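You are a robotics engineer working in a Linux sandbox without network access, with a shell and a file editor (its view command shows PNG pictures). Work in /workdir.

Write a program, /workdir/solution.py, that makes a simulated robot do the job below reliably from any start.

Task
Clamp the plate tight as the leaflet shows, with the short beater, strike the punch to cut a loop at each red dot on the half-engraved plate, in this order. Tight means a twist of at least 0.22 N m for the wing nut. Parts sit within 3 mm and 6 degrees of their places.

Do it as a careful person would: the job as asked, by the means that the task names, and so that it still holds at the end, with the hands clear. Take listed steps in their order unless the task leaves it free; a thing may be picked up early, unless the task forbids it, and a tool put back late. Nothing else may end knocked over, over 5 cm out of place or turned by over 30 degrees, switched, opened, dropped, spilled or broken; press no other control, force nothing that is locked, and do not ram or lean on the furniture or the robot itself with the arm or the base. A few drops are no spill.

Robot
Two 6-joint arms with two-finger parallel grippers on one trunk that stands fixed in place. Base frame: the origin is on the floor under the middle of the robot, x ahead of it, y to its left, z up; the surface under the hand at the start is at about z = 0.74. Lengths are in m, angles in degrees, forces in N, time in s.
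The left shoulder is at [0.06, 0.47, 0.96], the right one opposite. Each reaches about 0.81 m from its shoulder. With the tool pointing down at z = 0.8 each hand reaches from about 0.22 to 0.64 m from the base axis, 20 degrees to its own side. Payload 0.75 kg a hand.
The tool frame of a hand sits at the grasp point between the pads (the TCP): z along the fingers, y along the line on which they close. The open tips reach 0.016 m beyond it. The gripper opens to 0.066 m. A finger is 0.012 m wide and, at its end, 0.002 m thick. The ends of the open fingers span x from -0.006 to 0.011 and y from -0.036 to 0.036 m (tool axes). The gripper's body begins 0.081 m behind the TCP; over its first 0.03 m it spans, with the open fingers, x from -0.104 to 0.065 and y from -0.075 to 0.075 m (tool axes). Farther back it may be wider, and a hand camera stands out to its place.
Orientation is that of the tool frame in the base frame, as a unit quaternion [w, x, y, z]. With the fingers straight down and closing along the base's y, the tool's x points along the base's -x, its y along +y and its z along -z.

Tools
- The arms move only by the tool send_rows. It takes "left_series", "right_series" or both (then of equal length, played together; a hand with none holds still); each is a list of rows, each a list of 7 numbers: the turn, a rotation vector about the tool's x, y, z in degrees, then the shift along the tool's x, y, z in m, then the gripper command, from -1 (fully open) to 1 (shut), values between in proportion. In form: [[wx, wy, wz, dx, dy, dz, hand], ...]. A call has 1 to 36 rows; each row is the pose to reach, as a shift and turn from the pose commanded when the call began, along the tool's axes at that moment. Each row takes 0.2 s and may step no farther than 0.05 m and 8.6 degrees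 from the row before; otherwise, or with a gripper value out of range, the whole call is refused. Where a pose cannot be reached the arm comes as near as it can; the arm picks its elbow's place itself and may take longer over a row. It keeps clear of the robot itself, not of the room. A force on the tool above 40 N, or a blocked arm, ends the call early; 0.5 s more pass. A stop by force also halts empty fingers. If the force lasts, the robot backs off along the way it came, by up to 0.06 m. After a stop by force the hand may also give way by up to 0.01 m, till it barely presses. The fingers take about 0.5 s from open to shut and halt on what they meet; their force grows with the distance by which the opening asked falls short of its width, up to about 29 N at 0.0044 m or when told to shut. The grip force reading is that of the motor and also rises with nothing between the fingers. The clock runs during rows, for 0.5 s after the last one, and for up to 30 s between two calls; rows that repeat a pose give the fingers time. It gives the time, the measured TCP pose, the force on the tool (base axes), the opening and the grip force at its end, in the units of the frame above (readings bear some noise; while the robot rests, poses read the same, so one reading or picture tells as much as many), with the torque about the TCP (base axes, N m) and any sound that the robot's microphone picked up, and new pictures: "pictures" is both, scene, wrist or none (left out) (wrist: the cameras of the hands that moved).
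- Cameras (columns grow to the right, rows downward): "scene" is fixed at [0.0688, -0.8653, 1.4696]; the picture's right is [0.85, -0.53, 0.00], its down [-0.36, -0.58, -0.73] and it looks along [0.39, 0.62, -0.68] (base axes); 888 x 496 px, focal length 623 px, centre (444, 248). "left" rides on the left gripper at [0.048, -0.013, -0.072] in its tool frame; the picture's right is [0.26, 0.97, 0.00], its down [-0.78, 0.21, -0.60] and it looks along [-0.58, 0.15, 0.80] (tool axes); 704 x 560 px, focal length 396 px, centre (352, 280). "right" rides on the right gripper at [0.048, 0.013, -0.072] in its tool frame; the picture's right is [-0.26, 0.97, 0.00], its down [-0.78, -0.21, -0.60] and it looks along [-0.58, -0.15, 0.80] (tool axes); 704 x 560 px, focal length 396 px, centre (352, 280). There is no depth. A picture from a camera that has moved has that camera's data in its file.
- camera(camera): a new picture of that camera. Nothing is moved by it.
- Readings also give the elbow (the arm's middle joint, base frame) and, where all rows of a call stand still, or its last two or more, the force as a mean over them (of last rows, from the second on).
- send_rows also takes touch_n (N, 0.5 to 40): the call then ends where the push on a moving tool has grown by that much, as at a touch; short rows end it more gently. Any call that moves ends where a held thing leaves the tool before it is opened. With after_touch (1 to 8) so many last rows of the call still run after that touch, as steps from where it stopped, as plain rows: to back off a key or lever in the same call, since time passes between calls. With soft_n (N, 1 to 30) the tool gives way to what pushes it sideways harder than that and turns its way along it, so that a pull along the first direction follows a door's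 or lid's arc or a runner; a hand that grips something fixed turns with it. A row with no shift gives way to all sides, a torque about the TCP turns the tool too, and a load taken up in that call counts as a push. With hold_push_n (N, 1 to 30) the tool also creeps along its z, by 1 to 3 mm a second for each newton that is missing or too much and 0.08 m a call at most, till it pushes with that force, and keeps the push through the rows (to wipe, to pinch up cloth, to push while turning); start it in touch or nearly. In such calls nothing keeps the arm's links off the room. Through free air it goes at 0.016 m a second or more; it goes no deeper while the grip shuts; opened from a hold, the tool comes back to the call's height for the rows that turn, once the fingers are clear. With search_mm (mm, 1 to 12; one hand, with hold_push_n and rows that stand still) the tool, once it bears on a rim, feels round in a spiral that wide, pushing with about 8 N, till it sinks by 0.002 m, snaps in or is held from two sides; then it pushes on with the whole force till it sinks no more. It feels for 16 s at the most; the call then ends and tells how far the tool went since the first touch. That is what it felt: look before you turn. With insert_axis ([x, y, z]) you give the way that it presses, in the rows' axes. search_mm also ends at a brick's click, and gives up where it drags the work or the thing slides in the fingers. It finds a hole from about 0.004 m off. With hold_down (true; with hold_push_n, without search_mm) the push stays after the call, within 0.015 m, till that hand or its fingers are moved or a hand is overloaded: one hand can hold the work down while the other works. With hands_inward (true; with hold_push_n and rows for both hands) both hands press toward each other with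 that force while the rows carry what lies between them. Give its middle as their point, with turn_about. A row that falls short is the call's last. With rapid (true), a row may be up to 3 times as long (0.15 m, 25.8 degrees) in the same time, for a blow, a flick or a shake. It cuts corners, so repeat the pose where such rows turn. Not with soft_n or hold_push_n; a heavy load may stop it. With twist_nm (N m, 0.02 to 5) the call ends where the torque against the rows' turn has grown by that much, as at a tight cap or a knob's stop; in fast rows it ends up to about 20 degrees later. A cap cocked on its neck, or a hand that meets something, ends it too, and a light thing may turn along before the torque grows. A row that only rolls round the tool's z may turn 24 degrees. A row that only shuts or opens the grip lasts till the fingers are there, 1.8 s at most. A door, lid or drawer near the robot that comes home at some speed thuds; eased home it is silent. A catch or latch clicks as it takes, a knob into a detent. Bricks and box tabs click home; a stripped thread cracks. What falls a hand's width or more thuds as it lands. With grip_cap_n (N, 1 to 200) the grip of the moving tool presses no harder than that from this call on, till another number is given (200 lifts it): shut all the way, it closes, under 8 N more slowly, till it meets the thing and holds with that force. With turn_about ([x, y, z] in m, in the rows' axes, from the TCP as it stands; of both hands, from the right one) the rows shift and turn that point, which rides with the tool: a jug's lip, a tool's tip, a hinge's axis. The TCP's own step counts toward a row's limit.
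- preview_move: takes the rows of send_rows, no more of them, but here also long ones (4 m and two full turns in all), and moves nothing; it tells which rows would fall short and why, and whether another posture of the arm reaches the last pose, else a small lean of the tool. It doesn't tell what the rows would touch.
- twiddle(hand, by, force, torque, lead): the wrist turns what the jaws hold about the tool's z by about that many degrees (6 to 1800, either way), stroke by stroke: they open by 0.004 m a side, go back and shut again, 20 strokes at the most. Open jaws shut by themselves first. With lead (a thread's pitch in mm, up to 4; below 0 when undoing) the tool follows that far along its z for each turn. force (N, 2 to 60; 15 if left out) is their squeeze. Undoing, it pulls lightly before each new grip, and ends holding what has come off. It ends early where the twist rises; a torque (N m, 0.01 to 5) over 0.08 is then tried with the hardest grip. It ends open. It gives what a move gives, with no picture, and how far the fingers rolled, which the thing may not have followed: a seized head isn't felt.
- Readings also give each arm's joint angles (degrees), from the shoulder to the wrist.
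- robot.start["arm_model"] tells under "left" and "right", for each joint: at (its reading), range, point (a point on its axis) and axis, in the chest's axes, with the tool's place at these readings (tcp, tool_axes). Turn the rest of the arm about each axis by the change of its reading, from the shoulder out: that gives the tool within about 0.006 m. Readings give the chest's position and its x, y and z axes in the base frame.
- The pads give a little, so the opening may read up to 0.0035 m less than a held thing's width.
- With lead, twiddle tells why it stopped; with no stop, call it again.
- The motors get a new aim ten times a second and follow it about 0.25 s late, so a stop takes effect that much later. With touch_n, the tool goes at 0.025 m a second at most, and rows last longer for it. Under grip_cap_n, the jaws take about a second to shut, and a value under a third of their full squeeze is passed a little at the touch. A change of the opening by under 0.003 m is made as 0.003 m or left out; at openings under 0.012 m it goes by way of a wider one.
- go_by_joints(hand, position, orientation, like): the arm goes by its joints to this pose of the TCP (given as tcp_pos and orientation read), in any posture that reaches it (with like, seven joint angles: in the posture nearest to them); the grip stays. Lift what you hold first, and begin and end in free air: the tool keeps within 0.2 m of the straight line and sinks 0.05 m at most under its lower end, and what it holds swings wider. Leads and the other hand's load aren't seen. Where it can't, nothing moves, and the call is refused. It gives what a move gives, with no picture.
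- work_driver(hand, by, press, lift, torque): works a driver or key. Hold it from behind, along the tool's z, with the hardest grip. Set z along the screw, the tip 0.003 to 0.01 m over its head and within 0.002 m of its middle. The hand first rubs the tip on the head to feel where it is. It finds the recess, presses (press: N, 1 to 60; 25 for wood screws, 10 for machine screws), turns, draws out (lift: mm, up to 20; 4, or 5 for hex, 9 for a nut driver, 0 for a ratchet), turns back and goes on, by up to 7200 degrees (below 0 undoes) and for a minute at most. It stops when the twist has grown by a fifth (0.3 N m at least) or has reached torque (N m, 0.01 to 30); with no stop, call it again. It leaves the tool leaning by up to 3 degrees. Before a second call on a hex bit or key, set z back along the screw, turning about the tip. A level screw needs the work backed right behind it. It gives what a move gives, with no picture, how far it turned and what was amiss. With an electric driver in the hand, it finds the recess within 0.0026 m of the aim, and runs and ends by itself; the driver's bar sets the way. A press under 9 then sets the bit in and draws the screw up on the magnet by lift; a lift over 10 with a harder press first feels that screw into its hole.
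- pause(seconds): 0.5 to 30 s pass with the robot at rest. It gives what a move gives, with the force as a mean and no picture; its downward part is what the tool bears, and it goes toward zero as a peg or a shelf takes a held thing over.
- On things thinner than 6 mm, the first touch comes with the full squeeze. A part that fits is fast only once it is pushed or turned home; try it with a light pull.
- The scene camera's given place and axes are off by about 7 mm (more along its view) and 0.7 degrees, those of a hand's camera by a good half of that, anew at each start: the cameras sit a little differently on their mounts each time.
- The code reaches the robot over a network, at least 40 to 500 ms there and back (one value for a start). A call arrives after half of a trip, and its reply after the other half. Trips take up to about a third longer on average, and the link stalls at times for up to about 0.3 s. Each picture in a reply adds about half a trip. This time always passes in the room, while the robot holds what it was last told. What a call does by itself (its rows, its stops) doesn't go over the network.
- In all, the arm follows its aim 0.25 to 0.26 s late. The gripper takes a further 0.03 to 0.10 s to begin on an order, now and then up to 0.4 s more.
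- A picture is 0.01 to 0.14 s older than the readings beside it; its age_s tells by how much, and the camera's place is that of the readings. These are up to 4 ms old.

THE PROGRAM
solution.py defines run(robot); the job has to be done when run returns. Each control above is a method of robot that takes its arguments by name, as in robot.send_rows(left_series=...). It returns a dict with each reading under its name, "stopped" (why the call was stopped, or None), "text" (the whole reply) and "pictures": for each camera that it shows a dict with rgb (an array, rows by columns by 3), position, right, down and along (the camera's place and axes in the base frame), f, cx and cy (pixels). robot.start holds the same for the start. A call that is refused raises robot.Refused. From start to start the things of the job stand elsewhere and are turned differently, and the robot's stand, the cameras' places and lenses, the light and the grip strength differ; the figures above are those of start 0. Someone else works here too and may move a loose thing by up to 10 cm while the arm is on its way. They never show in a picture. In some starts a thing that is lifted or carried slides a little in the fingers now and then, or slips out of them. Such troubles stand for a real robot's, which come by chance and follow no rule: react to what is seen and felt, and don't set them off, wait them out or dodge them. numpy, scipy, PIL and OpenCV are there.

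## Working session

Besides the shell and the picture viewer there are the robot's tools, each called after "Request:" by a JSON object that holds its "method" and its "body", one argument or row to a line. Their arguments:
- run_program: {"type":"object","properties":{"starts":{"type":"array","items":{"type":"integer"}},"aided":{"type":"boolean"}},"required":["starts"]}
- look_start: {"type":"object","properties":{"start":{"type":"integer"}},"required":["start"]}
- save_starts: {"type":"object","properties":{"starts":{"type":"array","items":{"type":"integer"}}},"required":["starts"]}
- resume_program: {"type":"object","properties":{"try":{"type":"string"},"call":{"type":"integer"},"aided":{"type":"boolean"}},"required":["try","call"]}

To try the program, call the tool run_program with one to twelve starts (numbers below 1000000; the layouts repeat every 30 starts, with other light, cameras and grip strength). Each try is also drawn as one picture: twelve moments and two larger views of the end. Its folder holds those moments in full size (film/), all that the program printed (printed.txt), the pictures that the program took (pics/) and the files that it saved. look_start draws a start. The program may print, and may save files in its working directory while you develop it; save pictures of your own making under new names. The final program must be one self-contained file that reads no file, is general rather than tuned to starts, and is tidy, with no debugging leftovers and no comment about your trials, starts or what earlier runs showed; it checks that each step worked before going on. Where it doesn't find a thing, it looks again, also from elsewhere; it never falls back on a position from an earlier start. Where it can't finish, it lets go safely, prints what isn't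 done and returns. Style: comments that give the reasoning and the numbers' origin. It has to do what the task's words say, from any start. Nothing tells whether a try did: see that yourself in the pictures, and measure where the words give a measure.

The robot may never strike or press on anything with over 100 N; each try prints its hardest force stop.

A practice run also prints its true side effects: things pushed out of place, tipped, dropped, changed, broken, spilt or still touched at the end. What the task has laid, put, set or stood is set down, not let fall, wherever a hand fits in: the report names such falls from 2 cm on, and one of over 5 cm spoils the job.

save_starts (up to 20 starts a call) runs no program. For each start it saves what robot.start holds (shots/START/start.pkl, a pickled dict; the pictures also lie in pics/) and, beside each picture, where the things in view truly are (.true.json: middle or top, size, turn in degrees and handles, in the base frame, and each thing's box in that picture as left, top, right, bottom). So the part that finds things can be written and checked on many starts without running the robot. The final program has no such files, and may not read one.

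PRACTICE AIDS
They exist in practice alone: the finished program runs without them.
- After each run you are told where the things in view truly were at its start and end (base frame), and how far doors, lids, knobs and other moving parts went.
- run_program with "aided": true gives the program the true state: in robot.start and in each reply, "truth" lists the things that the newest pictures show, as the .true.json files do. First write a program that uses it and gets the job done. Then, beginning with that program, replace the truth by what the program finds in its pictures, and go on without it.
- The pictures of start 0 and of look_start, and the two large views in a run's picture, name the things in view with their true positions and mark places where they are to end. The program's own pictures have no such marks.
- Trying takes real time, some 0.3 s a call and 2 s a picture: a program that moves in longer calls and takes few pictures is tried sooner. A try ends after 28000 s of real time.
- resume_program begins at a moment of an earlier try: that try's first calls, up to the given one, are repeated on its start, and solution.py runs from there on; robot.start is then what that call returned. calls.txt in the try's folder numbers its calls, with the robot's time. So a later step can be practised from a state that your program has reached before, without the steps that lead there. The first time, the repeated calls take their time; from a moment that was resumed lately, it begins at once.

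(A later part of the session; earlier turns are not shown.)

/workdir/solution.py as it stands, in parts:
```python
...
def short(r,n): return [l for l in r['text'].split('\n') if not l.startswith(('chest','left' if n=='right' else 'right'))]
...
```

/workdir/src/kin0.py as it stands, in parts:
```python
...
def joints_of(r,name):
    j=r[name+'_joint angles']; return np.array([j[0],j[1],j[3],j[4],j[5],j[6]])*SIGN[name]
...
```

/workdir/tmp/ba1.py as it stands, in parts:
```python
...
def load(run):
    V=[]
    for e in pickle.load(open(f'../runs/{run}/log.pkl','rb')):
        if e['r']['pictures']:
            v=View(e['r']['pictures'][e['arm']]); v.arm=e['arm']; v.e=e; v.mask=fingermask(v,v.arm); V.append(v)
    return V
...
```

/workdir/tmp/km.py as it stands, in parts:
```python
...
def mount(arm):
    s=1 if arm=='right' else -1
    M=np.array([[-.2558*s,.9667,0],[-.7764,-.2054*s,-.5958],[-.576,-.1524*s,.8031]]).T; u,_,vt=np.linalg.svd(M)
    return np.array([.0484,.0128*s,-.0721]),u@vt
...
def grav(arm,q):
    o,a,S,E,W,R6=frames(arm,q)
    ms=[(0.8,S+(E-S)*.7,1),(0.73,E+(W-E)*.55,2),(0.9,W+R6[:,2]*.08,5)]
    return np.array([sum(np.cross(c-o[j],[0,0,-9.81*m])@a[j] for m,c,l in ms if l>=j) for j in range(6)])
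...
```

```bash
cd /workdir/tmp; cat ../runs/009_start0/printed.txt | cut -c1-700; python3 -c "
from km import *
log=pickle.load(open('../runs/009_start0/log.pkl','rb'))
for e in log:
    if 'd' in e or 'big' in e:
        q=joints_of(e['r'],e['arm']); print(e['arm'][0],e.get('d','big'),q-e['q'],*([q.round(),grav(e['arm'],q)] if 'big' in e else []))
"
```

```text
right hand would fall short: row 2 (row 2: joint 5 at its end (1 is at the shoulder); short by 0.449 m and 0.0 degrees; no clear posture reaches the last pose from here)
sync 3.0 [-0.2   1.88 -0.27 -0.    0.29 -0.3 ]
sync 4.3 [-0.13  0.23 -0.37  0.    0.54  0.27]
['time_s: 4.3', 'right_tcp_pos: [0.3902, -0.3604, 1.0005]', 'right_orientation: [-0.004, -0.083, 0.997, 0.0]', 'right_ft_force: [1.1, 0.8, 2.6]', 'right_ft_torque: [-0.05, 0.14, -0.02]', 'right_gripper_width: 0.066', 'right_grasp_force: 0.0', 'right_joint angles: [18.3, -0.8, 0.0, 102.4, 0.0, 78.8, 8.7]', 'right_elbow: [0.113, -0.453, 1.2609]']
0.772 [0.2995, -0.3602, 0.7716] [0.4, -0.3, 3.0] [-0.02  0.23 -0.21  0.    0.38 -0.02] None
0.769 [0.2991, -0.3605, 0.7687] [0.0, -0.6, 3.3] [-0.02  0.29 -0.14  0.    0.45 -0.02] None
0.766 [0.2994, -0.3602, 0.7656] [-0.2, 0.6, 3.8] [-0.02  0.25 -0.16  0.    0.31 -0.02] None
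0.763 [0.2994, -0.3604, 0.7629] [-0.6, -0.1, 3.7] [-0.02  0.1  -0.17  0.    0.46 -0.02] None
0.76 [0.2992, -0.3604, 0.7597] [-0.3, -0.4, 3.5] [-0.02  0.16 -0.17  0.    0.42 -0.02] None
0.757 [0.2988, -0.3605, 0.7564] [-0.4, 0.0, 5.2] [-0.02  0.2  -0.07  0.    0.36 -0.02] None
0.754 [0.299, -0.3606, 0.7561] [-2.2, -3.1, 22.8] [-0.02 -0.35 -0.06  0.    0.91 -0.02] None
0.751 [0.2991, -0.3607, 0.756] [-6.0, -5.4, 32.5] [-0.02 -1.01 -0.04 -0.1   1.45  0.08] None
STOP stopped in row 3 (right hand): the force on the tool passed its limit at 46 N (the readings are from after the stop); the commanded pose is now the measured one
0.748 [0.299, -0.3616, 0.7567] [-1.0, -1.1, 2.3] [-0.12 -1.87  0.09 -0.4   2.19  0.28] stopped in row 3 (right hand): the force on the tool passed its limit at 46 N (the readings are from after the stop); the commanded pose is now the measured one
0.745 [0.2998, -0.361, 0.7564] [-2.7, -3.0, 15.6] [-0.02 -2.44  0.12 -0.4   2.42  0.48] None
0.742 [0.2999, -0.3611, 0.7562] [-5.4, -4.8, 25.3] [-0.02 -3.11  0.16 -0.5   2.95  0.48] None
STOP stopped in row 3 (right hand): the force on the tool passed its limit at 40 N (the readings are from after the stop); the commanded pose is now the measured one
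0.739 [0.2997, -0.361, 0.7564] [-2.4, -0.7, 9.4] [ 0.08 -3.88  0.3  -0.6   3.67  0.68] stopped in row 3 (right hand): the force on the tool passed its limit at 40 N (the readings are from after the stop); the commanded pose is now the measured one
0.736 [0.2997, -0.361, 0.7564] [-3.2, -1.1, 14.0] [ 0.08 -4.55  0.36 -0.7   4.29  0.78] None
0.733 [0.2999, -0.361, 0.7562] [-7.9, -3.9, 27.5] [ 0.08 -5.12  0.42 -0.8   4.7   0.88] None
0.73 [0.3, -0.3612, 0.7561] [-10.7, -2.7, 37.2] [ 0.08 -5.8   0.49 -0.9   5.21  0.88] None
0.727 [0.2997, -0.3609, 0.7564] [-6.3, -0.8, 10.7] [ 0.08 -6.57  0.56 -0.8   6.01  0.88] None
STOP stopped in row 4 (right hand): the force on the tool changed by as much as was asked; the commanded pose now lies on the row's line, as far along as the tool got
['time_s: 120.7', 'right_tcp_pos: [0.2995, -0.3608, 0.8072]', 'right_orientation: [-0.003, 0.001, 1.0, -0.004]', 'right_ft_force: [1.6, 0.0, -3.5]', 'right_ft_torque: [0.09, -0.17, -0.03]', 'right_gripper_width: 0.0', 'right_grasp_force: 0.1', 'right_joint angles: [24.8, 6.3, 0.0, 138.4, -0.6, 35.9, 25.3]', 'right_elbow: [0.144, -0.431, 1.2522]', "right joints allow a turn about the tool's z of: [150.0, -200.0]", 'stops so far: 2, the hardest at 46 N', "stopped in row 4 (right hand): the force on the tool changed by as much as was asked; the commanded pose now lies on the row's line, as far along as the tool got"]
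['time_s: 122.0', 'right_tcp_pos: [0.2963, -0.3621, 0.8342]', 'right_orientation: [-0.009, 0.001, 1.0, -0.008]', 'right_ft_force: [0.2, 0.4, -6.0]', 'right_mean force: [-0.12, -0.13, -5.32]', 'right_ft_torque: [0.06, -0.18, 0.03]', 'right_gripper_width: 0.0', 'right_grasp_force: 0.0', 'right_joint angles: [24.8, 1.2, 0.0, 137.4, -0.5, 42.8, 25.3]', 'right_elbow: [0.12, -0.4421, 1.259]', "right joints allow a turn about the tool's z of: [150.0, -200.0]", 'stops so far: 2, the hardest at 46 N']
sync 123.0 [ 0.16  0.78 -0.07  0.    0.09  0.16]
['time_s: 123.0', 'right_tcp_pos: [0.2951, -0.3623, 0.8313]', 'right_orientation: [-0.005, 0.0, 1.0, -0.002]', 'right_ft_force: [3.2, 2.1, 0.5]', 'right_ft_torque: [-0.08, 0.15, -0.01]', 'right_gripper_width: 0.0', 'right_grasp_force: 0.2', 'right_joint angles: [24.7, 1.2, 0.0, 138.2, 0.0, 41.4, 24.7]', 'right_elbow: [0.1201, -0.4431, 1.2591]', 'stops so far: 2, the hardest at 46 N']
r big [ 0.25  1.99 -0.48  0.    0.59  0.15] [  4.  -2. 126.   0.  58.   4.] [ 0.    4.2   3.13  0.   -0.03 -0.  ]
r 1 [-0.15 -0.01  0.82 -0.4  -0.31 -0.15]
r 1 [-0.05 -0.11  0.92 -0.2  -0.51 -0.05]
r -1 [ 0.05  1.89 -0.08  0.3   0.19  0.05]
r -1 [ 0.15  1.79 -0.08  0.2   0.19  0.15]
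r 1 [-0.25 -0.11  0.92 -0.3  -0.41 -0.35]
r -1 [ 0.15  1.69 -0.08  0.4   0.39 -0.05]
r big [-0.23  0.05  1.31  0.   -0.56 -0.03] [29. 24. 93.  0. 64. -1.] [ 0.    7.21  3.41 -0.   -0.01  0.  ]
r 1 [-0.33  0.45  0.61 -0.3  -0.06 -0.43]
r 1 [-0.13  0.25  0.81 -0.2  -0.16  0.07]
r -1 [ 0.27  2.55 -0.09  0.3   0.34 -0.03]
r -1 [0.17 2.45 0.01 0.2  0.14 0.07]
r 1 [-0.23  0.05  1.11 -0.2  -0.36 -0.23]
r -1 [ 0.07  2.45 -0.19  0.2   0.44 -0.13]
r big [-0.09  0.16  1.1  -0.23  0.52  0.38] [42. 34. 74.  1. 54. -2.] [ 0.    8.55  3.86 -0.01  0.22  0.  ]
r 1 [-0.19  0.16  1.4  -0.33 -0.58 -0.22]
r 1 [-0.19  0.16  1.3  -0.23 -0.38 -0.12]
r -1 [ 0.11  3.16 -0.3   0.17  0.32 -0.02]
r -1 [0.31 2.86 0.   0.17 0.42 0.18]
r 1 [-0.19  0.36  0.9  -0.23 -0.18 -0.12]
r -1 [ 0.31  3.06 -0.4   0.17  0.52  0.18]
r big [ 0.09  0.27  0.93  0.27  0.16 -0.46] [42. 42. 70.  6. 25. -7.] [ 0.    9.28  4.05 -0.03  0.48  0.  ]
r 1 [-0.21  0.37  0.83 -0.53  0.06 -0.06]
r 1 [-0.01  0.57  0.63 -0.63  0.06  0.44]
r -1 [ 0.19  3.27 -0.27 -0.03  0.46  0.24]
r -1 [ 0.39  3.17 -0.37 -0.73  0.46  1.14]
r 1 [-0.21  0.47  0.93 -0.13 -0.24 -0.56]
r -1 [ 0.19  3.37 -0.47 -0.13  0.66  0.54]
l big [ 0.05  1.64 -0.19 -0.    0.25  0.75] [ -4.  -7. 121.  -0.  68.  -3.] [ 0.    3.96  3.48  0.   -0.02 -0.  ]
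l 1 [-0.05 -0.16  1.11 -0.2  -0.65 -0.05]
l 1 [-0.05 -0.06  0.91 -0.3  -0.05 -0.05]
l -1 [-0.05  1.74 -0.39  0.3   0.45  0.05]
l -1 [-0.05  1.54 -0.19  0.3   0.25  0.05]
l 1 [-0.15  0.14  0.71 -0.1  -0.05 -0.25]
l -1 [ 0.05  1.54 -0.09  0.1   0.25  0.05]
l big [ 0.33  0.15  1.11 -0.    0.24  0.03] [-29.  24.  92.  -0.  65.   1.] [ 0.    7.22  3.4   0.   -0.02 -0.  ]
l 1 [-0.27  0.15  1.11 -0.1  -0.46 -0.37]
l 1 [-0.27  0.25  1.01 -0.1  -0.26 -0.37]
l -1 [ 0.03  2.45 -0.29  0.    0.24  0.23]
l -1 [ 0.03  2.65 -0.49  0.1   0.54  0.23]
l 1 [-0.27  0.35  0.91 -0.1  -0.36 -0.47]
l -1 [ 0.23  2.55 -0.29  0.2   0.24  0.33]
l big [-0.01  0.76  0.4   0.23  0.42 -0.38] [-43.  35.  73.  -1.  54.   2.] [0.   8.6  3.87 0.01 0.22 0.  ]
l 1 [-0.21  0.26  1.2  -0.17 -0.48  0.02]
l 1 [-0.11  0.36  1.   -0.17 -0.18 -0.08]
l -1 [ 0.09  3.06 -0.8   0.33  0.92  0.02]
l -1 [ 0.09  2.86 -0.3   0.23  0.52  0.02]
l 1 [-0.31  0.66  0.6   0.13 -0.08 -0.38]
l -1 [ 0.09  3.16 -0.8   0.23  0.72  0.12]
l big [-0.19  0.67  0.53  0.33  0.86 -0.54] [-42.  42.  70.  -5.  26.   6.] [ 0.    9.31  4.04  0.02  0.48 -0.  ]
l 1 [-0.19  0.47  0.63 -0.17  0.16 -0.44]
l 1 [-0.09  0.37  1.03 -0.37 -0.24  0.36]
l -1 [ 0.11  2.87 -0.07  0.53  0.46 -0.34]
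l -1 [ 0.21  2.97 -0.37  0.33  0.56 -0.14]
l 1 [ 0.01  0.47  0.73 -0.47  0.16  0.46]
l -1 [ 0.11  2.87  0.03  0.73  0.26 -0.44]
```

```bash
cd /workdir
mkdir -p old; mv src/base0.py src/kin0.py old/
cat > src/10_kin.py <<'E'
import cv2
import numpy as np
from scipy.optimize import least_squares
from scipy.spatial import ConvexHull
from scipy.spatial.transform import Rotation

MM = 0.001
EX, EY, EZ = np.eye(3)
TABLE = 0.74                                   # height of the table top, from the task


class Failed(Exception):
    """A step did not work out; the message says which."""


def note(*words):
    print(*words, flush=True)


# ----------------------------------------------------------------------------------------------
# Poses (4 x 4 matrices, angles in degrees; everything also works on stacks of them)
# ----------------------------------------------------------------------------------------------

def unit(v):
    return v / (np.linalg.norm(v, axis=-1, keepdims=True) + 1e-12)


def turn(axis, degrees):
    """Pose that turns about the x, y or z axis (0, 1, 2)."""
    a = np.radians(degrees)
    T = np.zeros(np.shape(a) + (4, 4))
    i, j = (axis + 1) % 3, (axis + 2) % 3
    T[..., axis, axis] = T[..., 3, 3] = 1
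    T[..., i, i] = T[..., j, j] = np.cos(a)
    T[..., j, i] = np.sin(a)
    T[..., i, j] = -np.sin(a)
    return T


def shift(x, y=None, z=None):
    """Pose that shifts by a vector, or by three numbers."""
    v = np.asarray(x, float) if y is None else np.stack(np.broadcast_arrays(x, y, z), -1)
    T = np.zeros(v.shape[:-1] + (4, 4)) + np.eye(4)
    T[..., :3, 3] = v
    return T


def twist(v):
    """Pose from a shift and a rotation vector in radians (six numbers)."""
    T = shift(v[:3])
    T[:3, :3] = Rotation.from_rotvec(v[3:]).as_matrix()
    return T


def untwist(T):
    return np.concatenate([pos(T), Rotation.from_matrix(T[..., :3, :3]).as_rotvec()], -1)


def inv(T):
    return np.linalg.inv(T)


def pos(T):
    return T[..., :3, 3]


def apply(T, points):
    return points @ np.swapaxes(T[..., :3, :3], -1, -2) + T[..., None, :3, 3]


def angle_between(a, b):
    return np.degrees(np.arccos(np.clip((unit(a) * unit(b)).sum(-1), -1, 1)))


def heading(v):
    return np.degrees(np.arctan2(v[..., 1], v[..., 0]))


def wrap(degrees, period=360):
    return (degrees + period / 2) % period - period / 2


def about(point, T):
    """The motion T, carried out about a point instead of the origin."""
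    return shift(point) @ T @ shift(-np.asarray(point))


def pointing(yaw, pitch=0.0):
    """Tool axes with the fingers down and closing across `yaw`, then tipped forward by `pitch`."""
    return turn(2, yaw) @ turn(1, 180 - np.asarray(pitch, float))


# ----------------------------------------------------------------------------------------------
# Arm kinematics. Lengths and joint ranges are those of robot.start["arm_model"]; the left arm's
# joints 1, 4 and 6 count the other way round.
# ----------------------------------------------------------------------------------------------

SIDES = ("left", "right")
SHOULDER = {"left": np.array([0.06, 0.47, 0.96]), "right": np.array([0.06, -0.47, 0.96])}
JOINT_SIGN = {"left": np.array([-1, 1, 1, -1, 1, -1.0]), "right": np.ones(6)}
UPPER_ARM, FOREARM, HAND = np.array([0.05955, 0, 0.3]), 0.3, 0.2
# Ranges with room for offsets and friction. The elbow stays bent by 9 degrees and the wrist by
# 14, since rows are poses and a straight elbow or wrist leaves the joints undetermined.
Q_LOW = np.array([-100, -60, 20, -165, 14, -168.0])
Q_HIGH = np.array([100, 69, 165, 165, 121, 168.0])


def links(side, q):
    """Frames after each of the six joints; the last one is the tool's."""
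    waist = shift(SHOULDER[side]) @ turn(2, q[..., 0])
    upper = waist @ turn(1, q[..., 1])
    fore = upper @ shift(UPPER_ARM) @ turn(1, q[..., 2])
    rolled = fore @ shift(FOREARM * EZ) @ turn(2, q[..., 3])
    wrist = rolled @ turn(1, q[..., 4])
    return waist, upper, fore, rolled, wrist, wrist @ shift(HAND * EZ) @ turn(2, q[..., 5])


def fk(side, q):
    return links(side, q)[-1]


def ik(side, T):
    """Joint angles for tool poses, elbow up; NaN where the arm is too short."""
    w = pos(T) - HAND * T[..., :3, 2] - SHOULDER[side]
    upper, crook = np.linalg.norm(UPPER_ARM), np.arctan2(UPPER_ARM[0], UPPER_ARM[2])
    c = ((w ** 2).sum(-1) - upper ** 2 - FOREARM ** 2) / (2 * upper * FOREARM)
    bend = np.where(abs(c) <= 1, np.arccos(np.clip(c, -1, 1)), np.nan)
    lean = (np.arctan2(np.hypot(w[..., 0], w[..., 1]), w[..., 2])
            - np.arctan2(FOREARM * np.sin(bend), upper + FOREARM * np.cos(bend)))
    q1, q2, q3 = heading(w), np.degrees(lean - crook), np.degrees(bend + crook)
    M = turn(1, -q2 - q3) @ turn(2, -q1) @ T
    q5 = np.degrees(np.arccos(np.clip(M[..., 2, 2], -1, 1)))
    q6 = np.degrees(np.arctan2(M[..., 2, 1], -M[..., 2, 0]))
    return np.stack([q1, q2, q3, heading(M[..., :3, 2]), q5, q6], -1)


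def joint_room(q):
    """Degrees left to the nearest end of a joint's range; below zero if out of reach."""
    return np.nan_to_num(np.minimum(q - Q_LOW, Q_HIGH - q).min(-1), nan=-99.0)


def jacobian(side, q):
    """Shift (m) and turn (rad) of the tool, in base axes, for one degree of each joint."""
    frames = links(side, q)
    axes = np.array([T[:3, k] for T, k in zip(frames, (2, 1, 1, 2, 1, 2))])
    arms = pos(frames[-1]) - np.array([pos(T) for T in frames])
    return np.radians(np.c_[np.cross(axes, arms), axes].T)


def gravity_torque(side, q, load):
    """N m on each joint from the links (about 0.8, 0.7 and 0.9 kg) and a load at the TCP."""
    frames = links(side, q)
    s, e, w, t = (pos(frames[k]) for k in (1, 2, 3, 5))
    masses = [(0.8, s + 0.7 * (e - s), 1), (0.73, e + 0.55 * (w - e), 2),
              (0.9, w + 0.4 * (t - w), 5), (load, t, 5)]
    return np.array([sum(np.cross(c - pos(T), -9.81 * m * EZ) @ T[:3, k]
                         for m, c, last in masses if j <= last)
                     for j, (T, k) in enumerate(zip(frames, (2, 1, 1, 2, 1, 2)))])
E
cat > src/20_shapes.py <<'E'


# ----------------------------------------------------------------------------------------------
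# Shapes. Each thing is a few convex solids; they give its outline in a picture, what it hides
# and what a hand must keep clear of. Sizes are in mm, measured with the hand cameras.
# ----------------------------------------------------------------------------------------------

class Solid:
    def __init__(self, corners, contrast=None):
        """`contrast`: how it differs from its surroundings in (lightness, redness, yellowness)."""
        self.corners = np.asarray(corners, float) * MM
        planes = ConvexHull(self.corners).equations
        self.planes = planes[np.unique(planes.round(5), axis=0, return_index=True)[1]]
        self.contrast = contrast

    def depth(self, points):
        """Distance outside the solid (too small near its edges, which is the safe side)."""
        return (points @ self.planes[:, :3].T + self.planes[:, 3]).max(-1)

    def hides(self, eye, points, margin):
        """Whether the solid, grown by a margin, lies between the eye and each point."""
        start = self.planes[:, :3] @ eye + self.planes[:, 3] - margin
        slope = (points - eye) @ self.planes[:, :3].T
        t = -start / np.where(abs(slope) < 1e-9, 1e-9, slope)
        enters = np.where(slope < -1e-9, t, 0).max(1)
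        leaves = np.where(slope >= -1e-9, t, 1).min(1)
        return enters < np.minimum(leaves, 1)


def circle(radius, z, at=(0, 0), n=48):
    a = np.arange(n) * 2 * np.pi / n
    return np.c_[at[0] + radius * np.cos(a), at[1] + radius * np.sin(a), np.full(n, z)]


def lathe(profile, at=(0, 0), n=48):
    """Corners of a round solid from (radius, height) pairs."""
    return np.concatenate([circle(r, z, at, n) for r, z in profile])


def box(x, y, z):
    return np.array([(a, b, c) for a in x for b in y for c in z], float)


class Rim:
    """A circular edge that is not on the outline: round a hole, or where two faces meet.

    `half` says where it shows, on the side "near" to the eye, "far" from it or "all" round;
    `facing` is the way (up 1, down -1) from which it can be seen at all.
    """

    def __init__(self, radius, z, half, contrast=None, at=(0, 0), facing=1):
        self.radius, self.half, self.contrast, self.facing = radius * MM, half, contrast, facing
        self.centre = np.array([at[0], at[1], z]) * MM


class Shape:
    def __init__(self, solids, rims=(), outlined=None, skin=None):
        """`outlined`: the solids whose outline is looked for; `skin`: points that stand for it."""
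        self.solids, self.rims = list(solids), list(rims)
        self.outlined = self.solids if outlined is None else list(outlined)
        self.corners = np.concatenate([s.corners for s in self.solids])
        self.skin = np.concatenate([cover(s) for s in self.solids]) if skin is None else skin
        self.middle = (self.corners.min(0) + self.corners.max(0)) / 2


def cover(solid):
    """Points on a solid's surface, 4 mm apart on small ones and 12 mm on large ones."""
    step = np.clip(np.ptp(solid.corners, axis=0).max() / 18, 4 * MM, 12 * MM)
    found = [solid.corners]
    for a, b, c in solid.corners[ConvexHull(solid.corners).simplices]:
        n = int(max(np.linalg.norm([a - b, b - c, c - a], axis=1)) / step * 2) + 1
        u, v = np.nonzero(np.add.outer(np.arange(n + 1), np.arange(n + 1)) <= n)
        found.append(a + np.outer(u / n, b - a) + np.outer(v / n, c - a))
    found = np.concatenate(found)
    return found[np.unique(np.floor(found / step), axis=0, return_index=True)[1]]


# Contrasts of the materials against the grey table and the brown block.
GOLD, BLUE, BROWN, PALE = (0.25, 0, 0.8), (0, -0.6, -0.6), (0, 1.5, 0), (1, 0, 0)
STEEL_ON_WOOD, TEAL = (0.15, -1.2, 0), (0, -1, 0)

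# The block's frame is at the middle of its top, with x towards the stud farthest from the robot.
BLOCK_HEIGHT, BLOCK_RADIUS = 30, 151.4
STUD_CIRCLE, STUD_HEIGHT, SOCKET_CIRCLE, SOCKET_HEIGHT, SCREW_CIRCLE = 108, 68.4, 135, 9.5, 125
STATIONS = (0, 120, -120)


def polar(radius, degrees):
    return radius * np.array([np.cos(np.radians(degrees)), np.sin(np.radians(degrees))])


def block_shape():
    slab = Solid(lathe([(BLOCK_RADIUS, -BLOCK_HEIGHT), (BLOCK_RADIUS, -1)], n=72))
    seen = [Solid(lathe([(53.4, 0), (53.4, 4.7)], n=72), PALE)]
    dark = tuple(-np.array(PALE))
    rims = [Rim(BLOCK_RADIUS, -1, "far", BROWN), Rim(25.5, 5.3, "near", dark), Rim(25.5, 0, "far", dark)]
    for a in STATIONS:
        seen.append(Solid(lathe([(12.6, 0), (12.6, SOCKET_HEIGHT)], polar(SOCKET_CIRCLE, a)), (0.4, 0, 0.6)))
        seen.append(Solid(lathe([(3.85, 0), (3.85, STUD_HEIGHT - 1), (2.9, STUD_HEIGHT)],
                                polar(STUD_CIRCLE, a), 24), STEEL_ON_WOOD))
        rims.append(Rim(5.5, 0.5, "all", (0.5, -1, 0), polar(SCREW_CIRCLE, a + 60)))
    return Shape([slab] + seen, rims, outlined=seen)


BLOCK = block_shape()

# The hand in tool axes. A finger is a triangle that thickens from its tip; it is given for a shut
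# hand and moves out by half the opening.
TIP, PAD_X, MAX_OPENING = 16 * MM, 2.5 * MM, 0.066
FINGER = Solid(np.concatenate([box((2.5 - w, 2.5 + w), (0, t), (z,)) for w, t, z in
                               ((4, 2, 16), (11, 10, 0), (26, 29, -30), (32, 38, -46), (24, 40, -66))]))
HAND_BODY = [Solid(box((-26, 22), (-88, 88), (-93, -64))),                        # rail
             Solid(np.r_[box((20, 66), (-25, 25), (-86, -72)), box((40, 62), (-22, 22), (-64,))]),  # camera
             Solid(np.r_[box((-126, -40), (-38, 38), (-130, -108)), box((-116, -96), (-38, 38), (-88,))]),
             Solid(box((-42, 32), (-36, 36), (-215, -92)))]                        # motor and wrist
E
cat > src/30_vision.py <<'E'


# ----------------------------------------------------------------------------------------------
# Fitting shapes to pictures
# ----------------------------------------------------------------------------------------------

def features(colours):
    """Lightness, redness and yellowness as log ratios, so that the light's strength drops out."""
    c = np.log(colours + 10)
    return np.stack([c.mean(-1), c[..., 0] - c[..., 1], c[..., 1] - c[..., 2]], -1)


def sample(image, uv):
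    """The image at pixel positions of any array shape."""
    flat = uv.reshape(-1, 2).astype(np.float32)
    rows = np.resize(flat, (len(flat) // 1000 + 1, 1000, 2))
    values = cv2.remap(image, rows[..., 0], rows[..., 1], cv2.INTER_LINEAR, borderMode=cv2.BORDER_REPLICATE)
    return values.reshape(rows.shape[0] * 1000, -1)[:len(flat)].reshape(uv.shape[:-1] + image.shape[2:])


class View:
    """A picture from a hand camera, with the arm's state when it was taken."""

    def __init__(self, arm, picture):
        self.arm, self.motors, self.opening = arm, arm.motors.copy(), arm.opening
        self.image = cv2.GaussianBlur(picture["rgb"].astype(np.float32), (0, 0), 0.6)
        self.f = picture["f"]
        self.centre = np.array([picture["cx"], picture["cy"]]) - 0.5     # pixels count from their middles
        self.locate()

    def locate(self):
        """Takes the camera's place from the arm's latest calibration."""
        self.tool = fk(self.arm.side, self.motors + self.arm.offsets)
        self.camera = self.tool @ self.arm.mount

    def project(self, points):
        v = (points - pos(self.camera)) @ self.camera[:3, :3]
        return v[..., :2] / np.maximum(v[..., 2:], 0.005) * self.f + self.centre

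    def inside(self, uv, border=0.0):
        size = np.array(self.image.shape[1::-1])
        return ((uv > border) & (uv < size - 1 - border)).all(-1)

    def on_plane(self, uv, z):
        """Where the rays through these pixels meet the level plane at height z."""
        d = (np.asarray(uv, float) - self.centre) / self.f
        rays = np.concatenate([d, np.ones(d.shape[:-1] + (1,))], -1) @ self.camera[:3, :3].T
        return pos(self.camera) + rays * ((z - pos(self.camera)[2]) / np.minimum(rays[..., 2:], -1e-3))

    def fingers(self):
        return [(FINGER, self.tool @ flip @ shift(0, self.opening / 2, 0))
                for flip in (np.eye(4), np.diag([1, -1, 1, 1.0]))]

    def hidden(self, points, others=(), margin=1.5 * MM):
        """Which points lie behind the camera's own fingers or behind other (solid, pose) pairs."""
        hidden = np.zeros(len(points), bool)
        for solid, T in self.fingers() + list(others):
            back = inv(T)
            hidden |= solid.hides(apply(back, pos(self.camera)[None])[0], apply(back, points), margin)
        return hidden

    def find_edges(self, uv, normals, contrasts, reach):
        """Along each normal, the offset in pixels of the best edge within reach, and its strength."""
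        t = np.arange(-reach - 2.5, reach + 2.51, 0.5)
        line = uv[:, None] + t[:, None] * normals[:, None]
        along = (normals[:, ::-1] * [1, -1])[:, None]
        profile = sum(sample(self.image, line + s * along) for s in (-1, 0, 1)) / 3
        F = features(profile)
        step = (F[:, 1:-9] + F[:, 3:-7] - F[:, 7:-3] - F[:, 9:-1]) / 2
        # Where no contrast is known any step counts, less the gentle slope of a shadow round it.
        slope = (F[:, :-10] + F[:, 1:-9] - F[:, 3:-7] - F[:, 2:-8]
                 + F[:, 7:-3] + F[:, 8:-2] - F[:, 9:-1] - F[:, 10:]) / 2
        strength = np.where(contrasts.any(1)[:, None], (step * contrasts[:, None]).sum(-1),
                            np.linalg.norm((step - 0.5 * slope) * [1.5, 1.5, 1], axis=-1))
        t = t[5:-5]
        best = np.argmax(strength * (1 - 0.4 * (t / reach) ** 2), 1)
        k = np.arange(len(best))
        # The logarithm would pull an edge to its dark side, so the plain colours place it.
        window = profile[k[:, None], best[:, None] + np.arange(1, 10)]
        fall = np.einsum("nkc,nc->nk", window[:, :-1] - window[:, 1:], window[:, 0] - window[:, -1])
        fall = np.maximum(fall, 0) ** 2
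        fine = fall @ (np.arange(8) - 3.5) * 0.5 / (fall.sum(1) + 1e-9)
        return t[best] + fine, strength[k, best]


def outline(view, shape, T, spacing=4.0):
    """Points on a shape's edges as a view sees it: in its own frame, with normals and contrasts."""
    eye = apply(inv(T), pos(view.camera)[None])[0]
    found = []
    for solid in shape.outlined:
        uv = view.project(apply(T, solid.corners))
        a = cv2.convexHull(uv.astype(np.float32), returnPoints=False)[:, 0]
        b = np.roll(a, -1)
        length = np.linalg.norm(uv[b] - uv[a], axis=1)
        ends = np.cumsum(length)
        s = np.arange(0, ends[-1], max(spacing, ends[-1] / 150))
        k = np.searchsorted(ends, s, side="right")
        part = (1 - (ends[k] - s) / length[k])[:, None]
        points = solid.corners[a[k]] * (1 - part) + solid.corners[b[k]] * part
        normals = unit((uv[b] - uv[a])[k][:, ::-1] * [1, -1])
        normals *= np.sign(((uv[a[k]] - uv.mean(0)) * normals).sum(1))[:, None]
        keep = np.ones(len(points), bool)
        for other in shape.solids:
            if other is not solid:
                # Outlines of one material merge, so there the solid behind counts too.
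                merge = other.contrast == solid.contrast
                keep &= ~other.hides(eye, eye + (points - eye) * (2 if merge else 0.99), 0.2 * MM)
        found.append((points[keep], normals[keep], solid.contrast))
    for rim in shape.rims:
        if (eye - rim.centre)[2] * rim.facing <= 0:
            continue
        pixels = 2 * np.pi * rim.radius * view.f / np.linalg.norm(eye - rim.centre)
        out = circle(1, 0, n=int(np.clip(pixels / spacing, 12, 200)))
        points = rim.centre + rim.radius * out
        toward = (unit(eye - points) * out).sum(1)
        keep = {"near": toward > 0.03, "far": toward < -0.03, "all": toward > -2}[rim.half]
        for solid in shape.solids:
            if solid.depth(rim.centre) > MM or rim.radius > 0.1:
                keep &= ~solid.hides(eye, eye + (points - eye) * 0.98, 0.2 * MM)
        uv = view.project(apply(T, points))
        normals = unit((np.roll(uv, 1, 0) - np.roll(uv, -1, 0))[:, ::-1] * [1, -1])
        normals *= np.sign(((view.project(apply(T, points + 1e-4 * out)) - uv) * normals).sum(1))[:, None]
        found.append((points[keep], normals[keep], rim.contrast))
    return (np.concatenate([p for p, _, _ in found]), np.concatenate([n for _, n, _ in found]),
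            np.concatenate([np.tile(c or (0, 0, 0), (len(p), 1)) for p, _, c in found]))


class Fit:
    """A fitted pose; `match` is the share of the `count` expected edge points that were found."""

    def __init__(self, pose, match, count, information):
        self.pose, self.match, self.count, self.information = pose, match, count, information


def freedom(shifts, turns, axes=np.eye(4)):
    """How far a fit may stray from its guess (mm, degrees, along some axes), as an information matrix."""
    A = np.kron(np.eye(2), axes[:3, :3])
    return A @ np.diag(np.r_[np.array(shifts) * MM, np.radians(turns)] ** -2.0) @ A.T


def fit_shape(views, shape, guess, prior, reaches=(12, 8, 5, 3, 3), others=(), start=None):
    """Moves a shape from a guessed pose till its outline lies on the edges in the views."""
    T = (guess if start is None else start).copy()
    match, count, H = 0.0, 0, prior
    for reach in reaches:
        pairs, count = [], 0
        for view in views:
            points, normals, contrasts = outline(view, shape, T)
            uv = view.project(apply(T, points))
            seen = view.inside(uv, 4)
            seen[seen] = ~view.hidden(apply(T, points[seen]), others)
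            if seen.sum() >= 4:
                offsets, strength = view.find_edges(uv[seen], normals[seen], contrasts[seen], reach)
                edge = strength > 0.12                  # about four times the grain
                target = uv[seen] + offsets[:, None] * normals[seen]
                pairs.append((view, points[seen][edge], normals[seen][edge], target[edge]))
                count += seen.sum()
        if not pairs:
            return Fit(T, 0.0, 0, prior)
        for _ in range(4):
            residual, slopes = [], []
            for view, points, normals, target in pairs:
                P = apply(T, points)
                v = (P - pos(view.camera)) @ view.camera[:3, :3]
                g = np.c_[normals, -(normals * v[:, :2]).sum(1) / v[:, 2]] * (view.f / v[:, 2:])
                g = g @ view.camera[:3, :3].T
                residual.append(((view.project(P) - target) * normals).sum(1))
                slopes.append(np.c_[g, np.cross(P - pos(T), g)])
            residual, slopes = np.concatenate(residual), np.concatenate(slopes)
            # Neighbouring points share their errors, so they count with three times their scatter.
            scatter = max(0.5, reach / 5)
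            weight = 1 / (1 + (residual / scatter) ** 2) / (3 * scatter) ** 2
            H = slopes.T * weight @ slopes + prior
            strayed = np.r_[pos(T) - pos(guess), untwist(T @ inv(guess))[3:]]
            step = -np.linalg.solve(H, slopes.T * weight @ residual + prior @ strayed)
            T = about(pos(T), twist(step)) @ T
        match = (abs(residual) < 1.2).sum() / count
    return Fit(T, match, count, H)


class Chart:
    """A level plane as a grid, onto which views are laid so that searches are in metres."""

    def __init__(self, low, high, z, cell):
        x, y = (np.arange(a, b, cell) for a, b in zip(low, high))
        self.points = np.stack(np.broadcast_arrays(x[:, None], y[None], z), -1)
        self.cell = cell

    def lay(self, view):
        """The view's features on the grid, and where the grid is in sight."""
        uv = view.project(self.points)
        clear = np.ones(view.image.shape[:2], np.float32)
        for solid, T in view.fingers():
            corners = np.clip(view.project(apply(T, solid.corners)), -3000, 3000)
            cv2.fillConvexPoly(clear, cv2.convexHull(corners.astype(np.int32)), 0)
        clear = cv2.erode(clear, np.ones((13, 13)))
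        return features(sample(view.image, uv)), (sample(clear, uv) > 0.99) & view.inside(uv, 2)

    def band(self, values, seen, inner, outer):
        """Mean of the values seen between two radii (mm) round each cell, and the share seen."""
        n = int(outer * MM / self.cell) + 1
        r = np.hypot(*np.mgrid[-n:n + 1, -n:n + 1]) * self.cell / MM
        kernel = ((r >= inner) & (r <= outer)).astype(np.float32)
        total, share = (cv2.filter2D(a.astype(np.float32), -1, kernel / kernel.sum(),
                                     borderType=cv2.BORDER_CONSTANT) for a in (values * seen, seen))
        return total / np.maximum(share, 0.05), share

    def peak(self, score):
        return self.points[np.unravel_index(np.argmax(score), score.shape)]
E
cat > src/40_arm.py <<'E'


# ----------------------------------------------------------------------------------------------
# Moving an arm. Plans are in true joint angles; the motors read these less the calibrated
# offsets, and are commanded that much further as their friction will hold them back.
# ----------------------------------------------------------------------------------------------

def quaternion_pose(p, q):
    T = shift(p)
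    T[:3, :3] = Rotation.from_quat([*q[1:], q[0]]).as_matrix()
    return T


class Arm:
    def __init__(self, robot, side):
        self.robot, self.side = robot, side
        self.offsets = np.zeros(6)
        self.load = 0.0                         # kg in the hand
        self.grip = -1.0
        self.learned = np.zeros((2, 6))         # lag beyond the model, going up and going down
        self.way = np.zeros(6)                  # the way each joint last went
        self.read(robot.start)
        picture = robot.start["pictures"][side]
        camera = shift(picture["position"])
        axes = np.array([picture[k] for k in ("right", "down", "along")]).T
        camera[:3, :3] = Rotation.from_matrix(axes).as_matrix()
        self.nominal_mount = inv(self.reported) @ camera
        self.mount = self.nominal_mount.copy()
        self.command, self.command_q = self.reported, self.motors.copy()

    # -- readings --

    def read(self, reply):
        self.reply, s = reply, self.side
        self.reported = quaternion_pose(reply[s + "_tcp_pos"], reply[s + "_orientation"])
        self.opening, self.force = reply[s + "_gripper_width"], np.array(reply[s + "_ft_force"])
        # The angles are rounded to 0.1 degrees, which is 1 mm at the tool; the pose refines them.
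        q = np.delete(reply[s + "_joint angles"], 2) * JOINT_SIGN[s]
        T = fk(s, q)
        miss = np.r_[pos(self.reported) - pos(T), untwist(self.reported @ inv(T))[3:]]
        weight = 1 / np.array([1e-4] * 3 + [1e-3] * 3)
        J = jacobian(s, q) * weight[:, None]
        self.motors = q + np.linalg.solve(J.T @ J + np.eye(6) / 0.05 ** 2, J.T @ (miss * weight))

    @property
    def q(self):
        return self.motors + self.offsets

    @property
    def tool(self):
        return fk(self.side, self.q)

    def look(self):
        """A picture with the arm at rest."""
        return View(self, self.send([self.command] * 2, pictures="wrist")["pictures"][self.side])

    # -- commands --

    def sync(self, q):
        """Goes to a posture by an absolute command; rows are relative, so this anchors them."""
        T = fk(self.side, q - self.offsets)
        x, y, z, w = Rotation.from_matrix(T[:3, :3]).as_quat().tolist()
        like = np.insert(q * JOINT_SIGN[self.side], 2, 0).tolist()
        self.read(self.robot.go_by_joints(hand=self.side, position=pos(T).tolist(),
                                          orientation=[w, x, y, z], like=like))
        self.command, self.command_q, self.way = T, q - self.offsets, np.zeros(6)

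    def send(self, poses, **options):
        """Commands these poses, one a row, in as many calls as it takes."""
        for first in range(0, len(poses), 36):
            batch = poses[first:first + 36]
            steps = untwist(inv(self.command) @ np.array(batch))
            rows = np.c_[np.degrees(steps[:, 3:]), steps[:, :3], np.full(len(batch), self.grip)]
            self.read(self.robot.send_rows(**{self.side + "_series": rows.tolist()}, **options))
            if self.reply["stopped"]:
                # After a stop the robot takes the measured pose as its command.
                self.command, self.command_q, self.way = self.reported, self.motors.copy(), np.zeros(6)
                raise Failed(f"the {self.side} arm was stopped: {self.reply['stopped']}")
            self.command = batch[-1]
        return self.reply

    def lag(self, q, way):
        """Degrees by which each motor comes to rest off its command, going one way or the other.

        Measured in slow moves through free air; it grows with the torque that a joint bears.
        """
        g = gravity_torque(self.side, q, self.load)
        up = [-0.17, 0.085 * g[1] - 0.4, -0.25, 0.5 * g[3] - 0.22, 0.5 * g[4] - 0.27, -0.15]
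        down = [0.17, 0.26 * g[1] + 0.65, 0.26 * g[2], 0.5 * g[3] + 0.22, 0.5 * g[4] + 0.33, 0.15]
        return np.where(way > 0, up + self.learned[0], down + self.learned[1])

    def follow(self, path, speed=0.03, learn=True, hold=1, **options):
        """Moves through true joint postures, at so many metres a row at the most."""
        q, command_q, way = self.q, self.command_q, self.way
        poses, goals = [self.command], []
        for goal in path:
            change = goal - q
            moves = abs(change) > 0.04          # half an encoder step
            way = np.where(moves, np.sign(change), way)
            span = untwist(inv(fk(self.side, q)) @ fk(self.side, goal))
            rows = int(np.ceil(max(np.linalg.norm(span[:3]) / speed, abs(change).max() / speed / 300, 1)))
            for k in range(1, rows + 1):
                via = q + change * k / rows
                aim = np.where(moves, via - self.offsets - self.lag(via, way), command_q)
                # A row may step 0.05 m and 8.6 degrees.
                span = untwist(inv(poses[-1]) @ fk(self.side, aim))
                n = int(max(np.linalg.norm(span[:3]) / 0.045, np.degrees(np.linalg.norm(span[3:])) / 8)) + 1
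                poses += [fk(self.side, command_q + (aim - command_q) * i / n) for i in range(1, n + 1)]
                command_q = aim
            q = np.where(moves, goal, q)
            goals.append(change)
        self.send(poses[1:] + poses[-1:] * hold, **options)
        self.command_q, self.way = command_q, way
        if learn:
            # Only slow last legs show the friction; fast ones overshoot.
            clean = (abs(goals[-1]) > 0.15) & (abs(goals[-1]).max() < 8)
            miss = np.clip(self.q - q, -0.5, 0.5) * clean * 0.4
            self.learned += [miss * (way > 0), miss * (way < 0)]
            self.learned = np.clip(self.learned, -0.8, 0.8)

    def set_grip(self, opening, **options):
        """Opens or shuts the fingers to so many metres, with the arm at rest."""
        self.grip = float(np.clip(1 - 2 * opening / MAX_OPENING, -1, 1))
        self.send([self.command] * 3, **options)
E
cat > src/50_calib.py <<'E'


# ----------------------------------------------------------------------------------------------
# Calibration. The block is fixed and its shape is known, so each picture of it tells where the
# camera truly is. Constant joint offsets and a shifted camera mount explain that to 0.3 mm.
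# ----------------------------------------------------------------------------------------------

BLOCK_TOP = TABLE + BLOCK_HEIGHT * MM


def spot_block(view, near=None):
    """Finds the block in one view by its brown disc, pale middle ring and brass sockets."""
    low, high = ((0.15, -0.45), (0.85, 0.45)) if near is None else (near[:2] - 0.22, near[:2] + 0.22)
    chart = Chart(low, high, BLOCK_TOP + 4 * MM, 2 * MM)
    F, seen = chart.lay(view)
    ring, ring_seen = chart.band(F[..., 0], seen, 29, 50)
    wood = np.maximum(chart.band(F[..., 0], seen, 0, 22)[0], chart.band(F[..., 0], seen, 57, 75)[0])
    disc, disc_seen = chart.band(F[..., 1], seen, 60, 145)
    brown = disc - chart.band(F[..., 1], seen, 158, 180)[0]
    score = np.minimum(ring - wood, 0.7) + 2 * brown - (ring_seen < 0.5) - (disc_seen < 0.3)
    if score.max() < 0.4:
        return None
    centre = chart.peak(score) * [1, 1, 0] + BLOCK_TOP * EZ
    yaws = np.arange(-60, 60, 1.5)
    rims = np.concatenate([circle(11, SOCKET_HEIGHT, polar(SOCKET_CIRCLE, a), 16) for a in STATIONS]) * MM
    brass = cv2.GaussianBlur(features(view.image) @ np.array([0.2, -0.5, 1], np.float32), (0, 0), 4)
    yaw = yaws[sample(brass, view.project(apply(shift(centre) @ turn(2, yaws), rims))).mean(1).argmax()]
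    guess = shift(centre) @ turn(2, yaw)
    fit = fit_shape([view], BLOCK, guess, freedom([15] * 3, [4] * 3), (18, 14, 10, 6, 4, 3, 3))
    return fit if fit.match > 0.6 and fit.count > 120 else None


class Calibration:
    def __init__(self, arms):
        self.arms = arms
        self.sightings = []                     # (side, motors, block as the camera saw it, weights)
        self.block = None
        self.x = np.zeros(4 + 12 * len(arms))

    def add(self, view, fit):
        # The encoders' steps of 0.09 degrees blur each camera pose by about 0.4 mm and 0.08 degrees.
        spread = inv(fit.information) + inv(freedom([0.4] * 3, [0.08] * 3))
        self.sightings.append((view.arm.side, view.motors, inv(view.camera) @ fit.pose,
                               np.linalg.cholesky(inv(spread)).T))
        if self.block is None:
            self.x[:4] = *pos(fit.pose)[:2], BLOCK_TOP, heading(fit.pose[:3, 0])
        self.solve()

    def unpack(self, x):
        arms = {}
        for k, (side, arm) in enumerate(self.arms.items()):
            own = x[4 + 12 * k:16 + 12 * k]
            arms[side] = own[:6], twist(np.r_[own[6:9] * MM, np.radians(own[9:])]) @ arm.nominal_mount
        return shift(x[:3]) @ turn(2, x[3]), arms

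    def solve(self):
        # Expected sizes: offsets of the three big joints, of the wrist, mount shift (mm) and turn.
        sizes = np.tile([0.3] * 3 + [2.5] * 3 + [2.5] * 3 + [0.25] * 3, len(self.arms))
        groups = {side: [np.array(c) for c in zip(*[s[1:] for s in self.sightings if s[0] == side])]
                  for side in self.arms}

        def misses(x):
            block, arms = self.unpack(x)
            out = [x[4:] / sizes, [(x[2] - BLOCK_TOP) / (0.5 * MM)]]
            for side, group in groups.items():
                if group:
                    motors, seen, weights = group
                    T = fk(side, motors + arms[side][0]) @ arms[side][1] @ seen
                    miss = np.c_[pos(T) - pos(block), untwist(T @ inv(block))[:, 3:]]
                    out.append(np.einsum("nij,nj->ni", weights, miss).ravel())
            return np.concatenate(out)

        result = least_squares(misses, self.x, loss="soft_l1", f_scale=2, x_scale=np.r_[[MM] * 3, 0.2, sizes])
        self.x, self.misfit = result.x, np.sqrt(np.mean(result.fun ** 2))
        self.block, arms = self.unpack(self.x)
        for side, arm in self.arms.items():
            arm.offsets, arm.mount = arms[side]


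def viewpoint(arm, target, distance, yaw, pitch, lean=0.0):
    """Tool pose whose camera has a target just above the middle of its picture, clear of the fingers."""
    axes = turn(2, yaw) @ turn(0, lean) @ pointing(0, pitch)
    sight = arm.mount @ shift(distance * unit(np.array([0, -0.15, 1])))
    return shift(target - pos(axes @ sight)) @ axes
E
cat > src/dev_util.py <<'E'


import pickle
np.set_printoptions(linewidth=200, suppress=True, precision=2)
def draw(view, things, scale=1, crop=None, size=None):
    """things: list of (shape, T). returns BGR image"""
    im = np.clip(view.image, 0, 255).astype(np.uint8)[:, :, ::-1].copy()
    o = np.zeros(2)
    if crop is not None:
        c = view.project(np.asarray(crop[0], float)[None])[0]; w = int(crop[1] * view.f / np.linalg.norm(crop[0] - pos(view.camera)))
        o = np.clip(np.round(c - w), -5000, 5000); M = np.float32([[1, 0, -o[0]], [0, 1, -o[1]]]); im = cv2.warpAffine(im, M, (2 * w, 2 * w))
        scale = (size or 400) / (2 * w)
    im = cv2.resize(im, None, fx=scale, fy=scale, interpolation=cv2.INTER_CUBIC if scale > 1 else cv2.INTER_AREA)
    for shape, T in things:
        P, n, c = outline(view, shape, T, 4.0)
        if not len(P): continue
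        W = apply(T, P); hid = view.hidden(W)
        for uv, h in zip(view.project(W), hid):
            x = ((uv - o + .5) * scale - .5) * 16
            if abs(x).max() < 1e6: cv2.circle(im, (int(x[0]), int(x[1])), 14, (0, 0, 255) if h else (0, 255, 0), -1, cv2.LINE_AA, 4)
    return im
def mont(ims, cols, scale=1.0):
    ims = [cv2.resize(i, None, fx=scale, fy=scale, interpolation=cv2.INTER_AREA) for i in ims]
    h = max(i.shape[0] for i in ims); w = max(i.shape[1] for i in ims); rows = (len(ims) + cols - 1) // cols
    M = np.zeros((rows * h, cols * w, 3), np.uint8)
    for k, i in enumerate(ims): M[k // cols * h:k // cols * h + i.shape[0], k % cols * w:k % cols * w + i.shape[1]] = i
    return M
class FakeArm:
    pass
def pack(v):
    return dict(side=v.arm.side, motors=v.motors, opening=v.opening, rgb=v.rgb, f=v.f, c=v.centre, offsets=v.arm.offsets.copy(), mount=v.arm.mount.copy())
def unpack(d, cal=None):
    a = FakeArm(); a.side, a.motors, a.opening = d['side'], d['motors'], d['opening']
    a.offsets, a.mount = (d['offsets'], d['mount']) if cal is None else cal[d['side']]
    return View(a, dict(rgb=d['rgb'], f=d['f'], cx=d['c'][0] + .5, cy=d['c'][1] + .5))
_vinit = View.__init__
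def _init(self, arm, picture):
    _vinit(self, arm, picture); self.rgb = picture['rgb']
View.__init__ = _init
E
cat > src/dev_survey.py <<'E'
def run(robot):
    import time
    arms={s:Arm(robot,s) for s in SIDES}; cal=Calibration(arms); V=[]; truth={}
    def look(a):
        v=a.look(); V.append(v)
        for t in a.reply.get('truth',[]): truth[(t['name'],tuple(t['centre']))]=t
        return v
    home={s:np.array([0,-25,115,0,80,0.]) for s in SIDES}
    for s,a in arms.items(): a.sync(home[s])
    for s,sg in (('right',1),('left',-1)):
        a=arms[s]
        for yaw,pitch,lean,d in ((25,-5,0,.40),(-10,5,10,.30),(70,-10,0,.30),(120,-10,-20,.27),(45,15,-10,.24),(-35,-15,15,.27),(60,0,20,.24)):
            tgt=np.array([.47,-.03,.77]) if cal.block is None else pos(cal.block)
            for k in range(12):
                T=viewpoint(a,tgt,d,yaw*sg,pitch,lean*sg); 
                rad=unit((tgt-SHOULDER[s])*[1,1,0]); T=about(tgt,twist(np.r_[0,0,0,np.radians(-4*k)*np.cross(EZ,rad)]))@T
                q=ik(s,T)
                if joint_room(q)>3: break
            print(s,k,pos(T),q)
            if joint_room(q)<0: continue
            a.follow([q],0.04); v=look(a); t=time.time()
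            f=spot_block(v,None if cal.block is None else pos(cal.block))
            if f: cal.add(v,f); print('   ',f.match.round(2),f.count,cal.misfit.round(2),cal.x[:4]*[1e3,1e3,1e3,1],cal.x[16:] if s=='right' else cal.x[4:16],round(time.time()-t,2))
            else: print('    none')
        for x,y,yaw in ((.56,.20,20),(.60,.36,0),(.60,.55,-10),(.36,.58,0),(.36,.38,0),(.36,.18,15)):
            T=viewpoint(a,np.array([x+.04,-sg*y,.75]),.36,yaw*sg,-15); q=ik(s,T); print(s,pos(T),q)
            a.follow([q],0.04); look(a)
        a.follow([home[s]],0.04)
    pickle.dump(dict(views=[pack(v) for v in V],cal={s:(a.offsets,a.mount) for s,a in arms.items()},block=cal.block,truth=list(truth.values())),open('survey.pkl','wb'))
E
cat > build.sh <<'E'
#!/bin/bash
# build.sh [dev files...]
cd /workdir; cat src/[0-9]*.py > solution.py
if [ $# -gt 0 ]; then cat src/dev_util.py >> solution.py; for f in "$@"; do cat src/dev_$f.py >> solution.py; done; fi
cat src/[0-9]*.py src/dev_util.py > tmp/sol.py
python3 -m py_compile solution.py && echo built $(wc -l < solution.py)
E
chmod +x build.sh; ./build.sh survey; cd tmp; time python3 -c "
from sol import *
class R: start=pickle.load(open('../shots/0/start.pkl','rb'))
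a=Arm(R,'left'); v=View(a,R.start['pictures']['left']); f=spot_block(v); print(f.match,f.count,f.pose,len(BLOCK.skin))
im=draw(v,[(BLOCK,f.pose)],1.5)
for s,T in v.fingers():
    cv2.polylines(im,[cv2.convexHull((np.clip(v.project(apply(T,s.corners)),-3000,3000)*1.5).astype(np.int32))],True,(255,255,0))
cv2.imwrite('a.png',im)
"
```

```text
built 758
0.8530120481927711 415 [[ 1.    0.05  0.    0.45]
 [-0.05  1.    0.   -0.07]
 [-0.   -0.    1.    0.77]
 [ 0.    0.    0.    1.  ]] 2279
real	0m1.574s
user	0m1.366s
sys	0m0.124s
```

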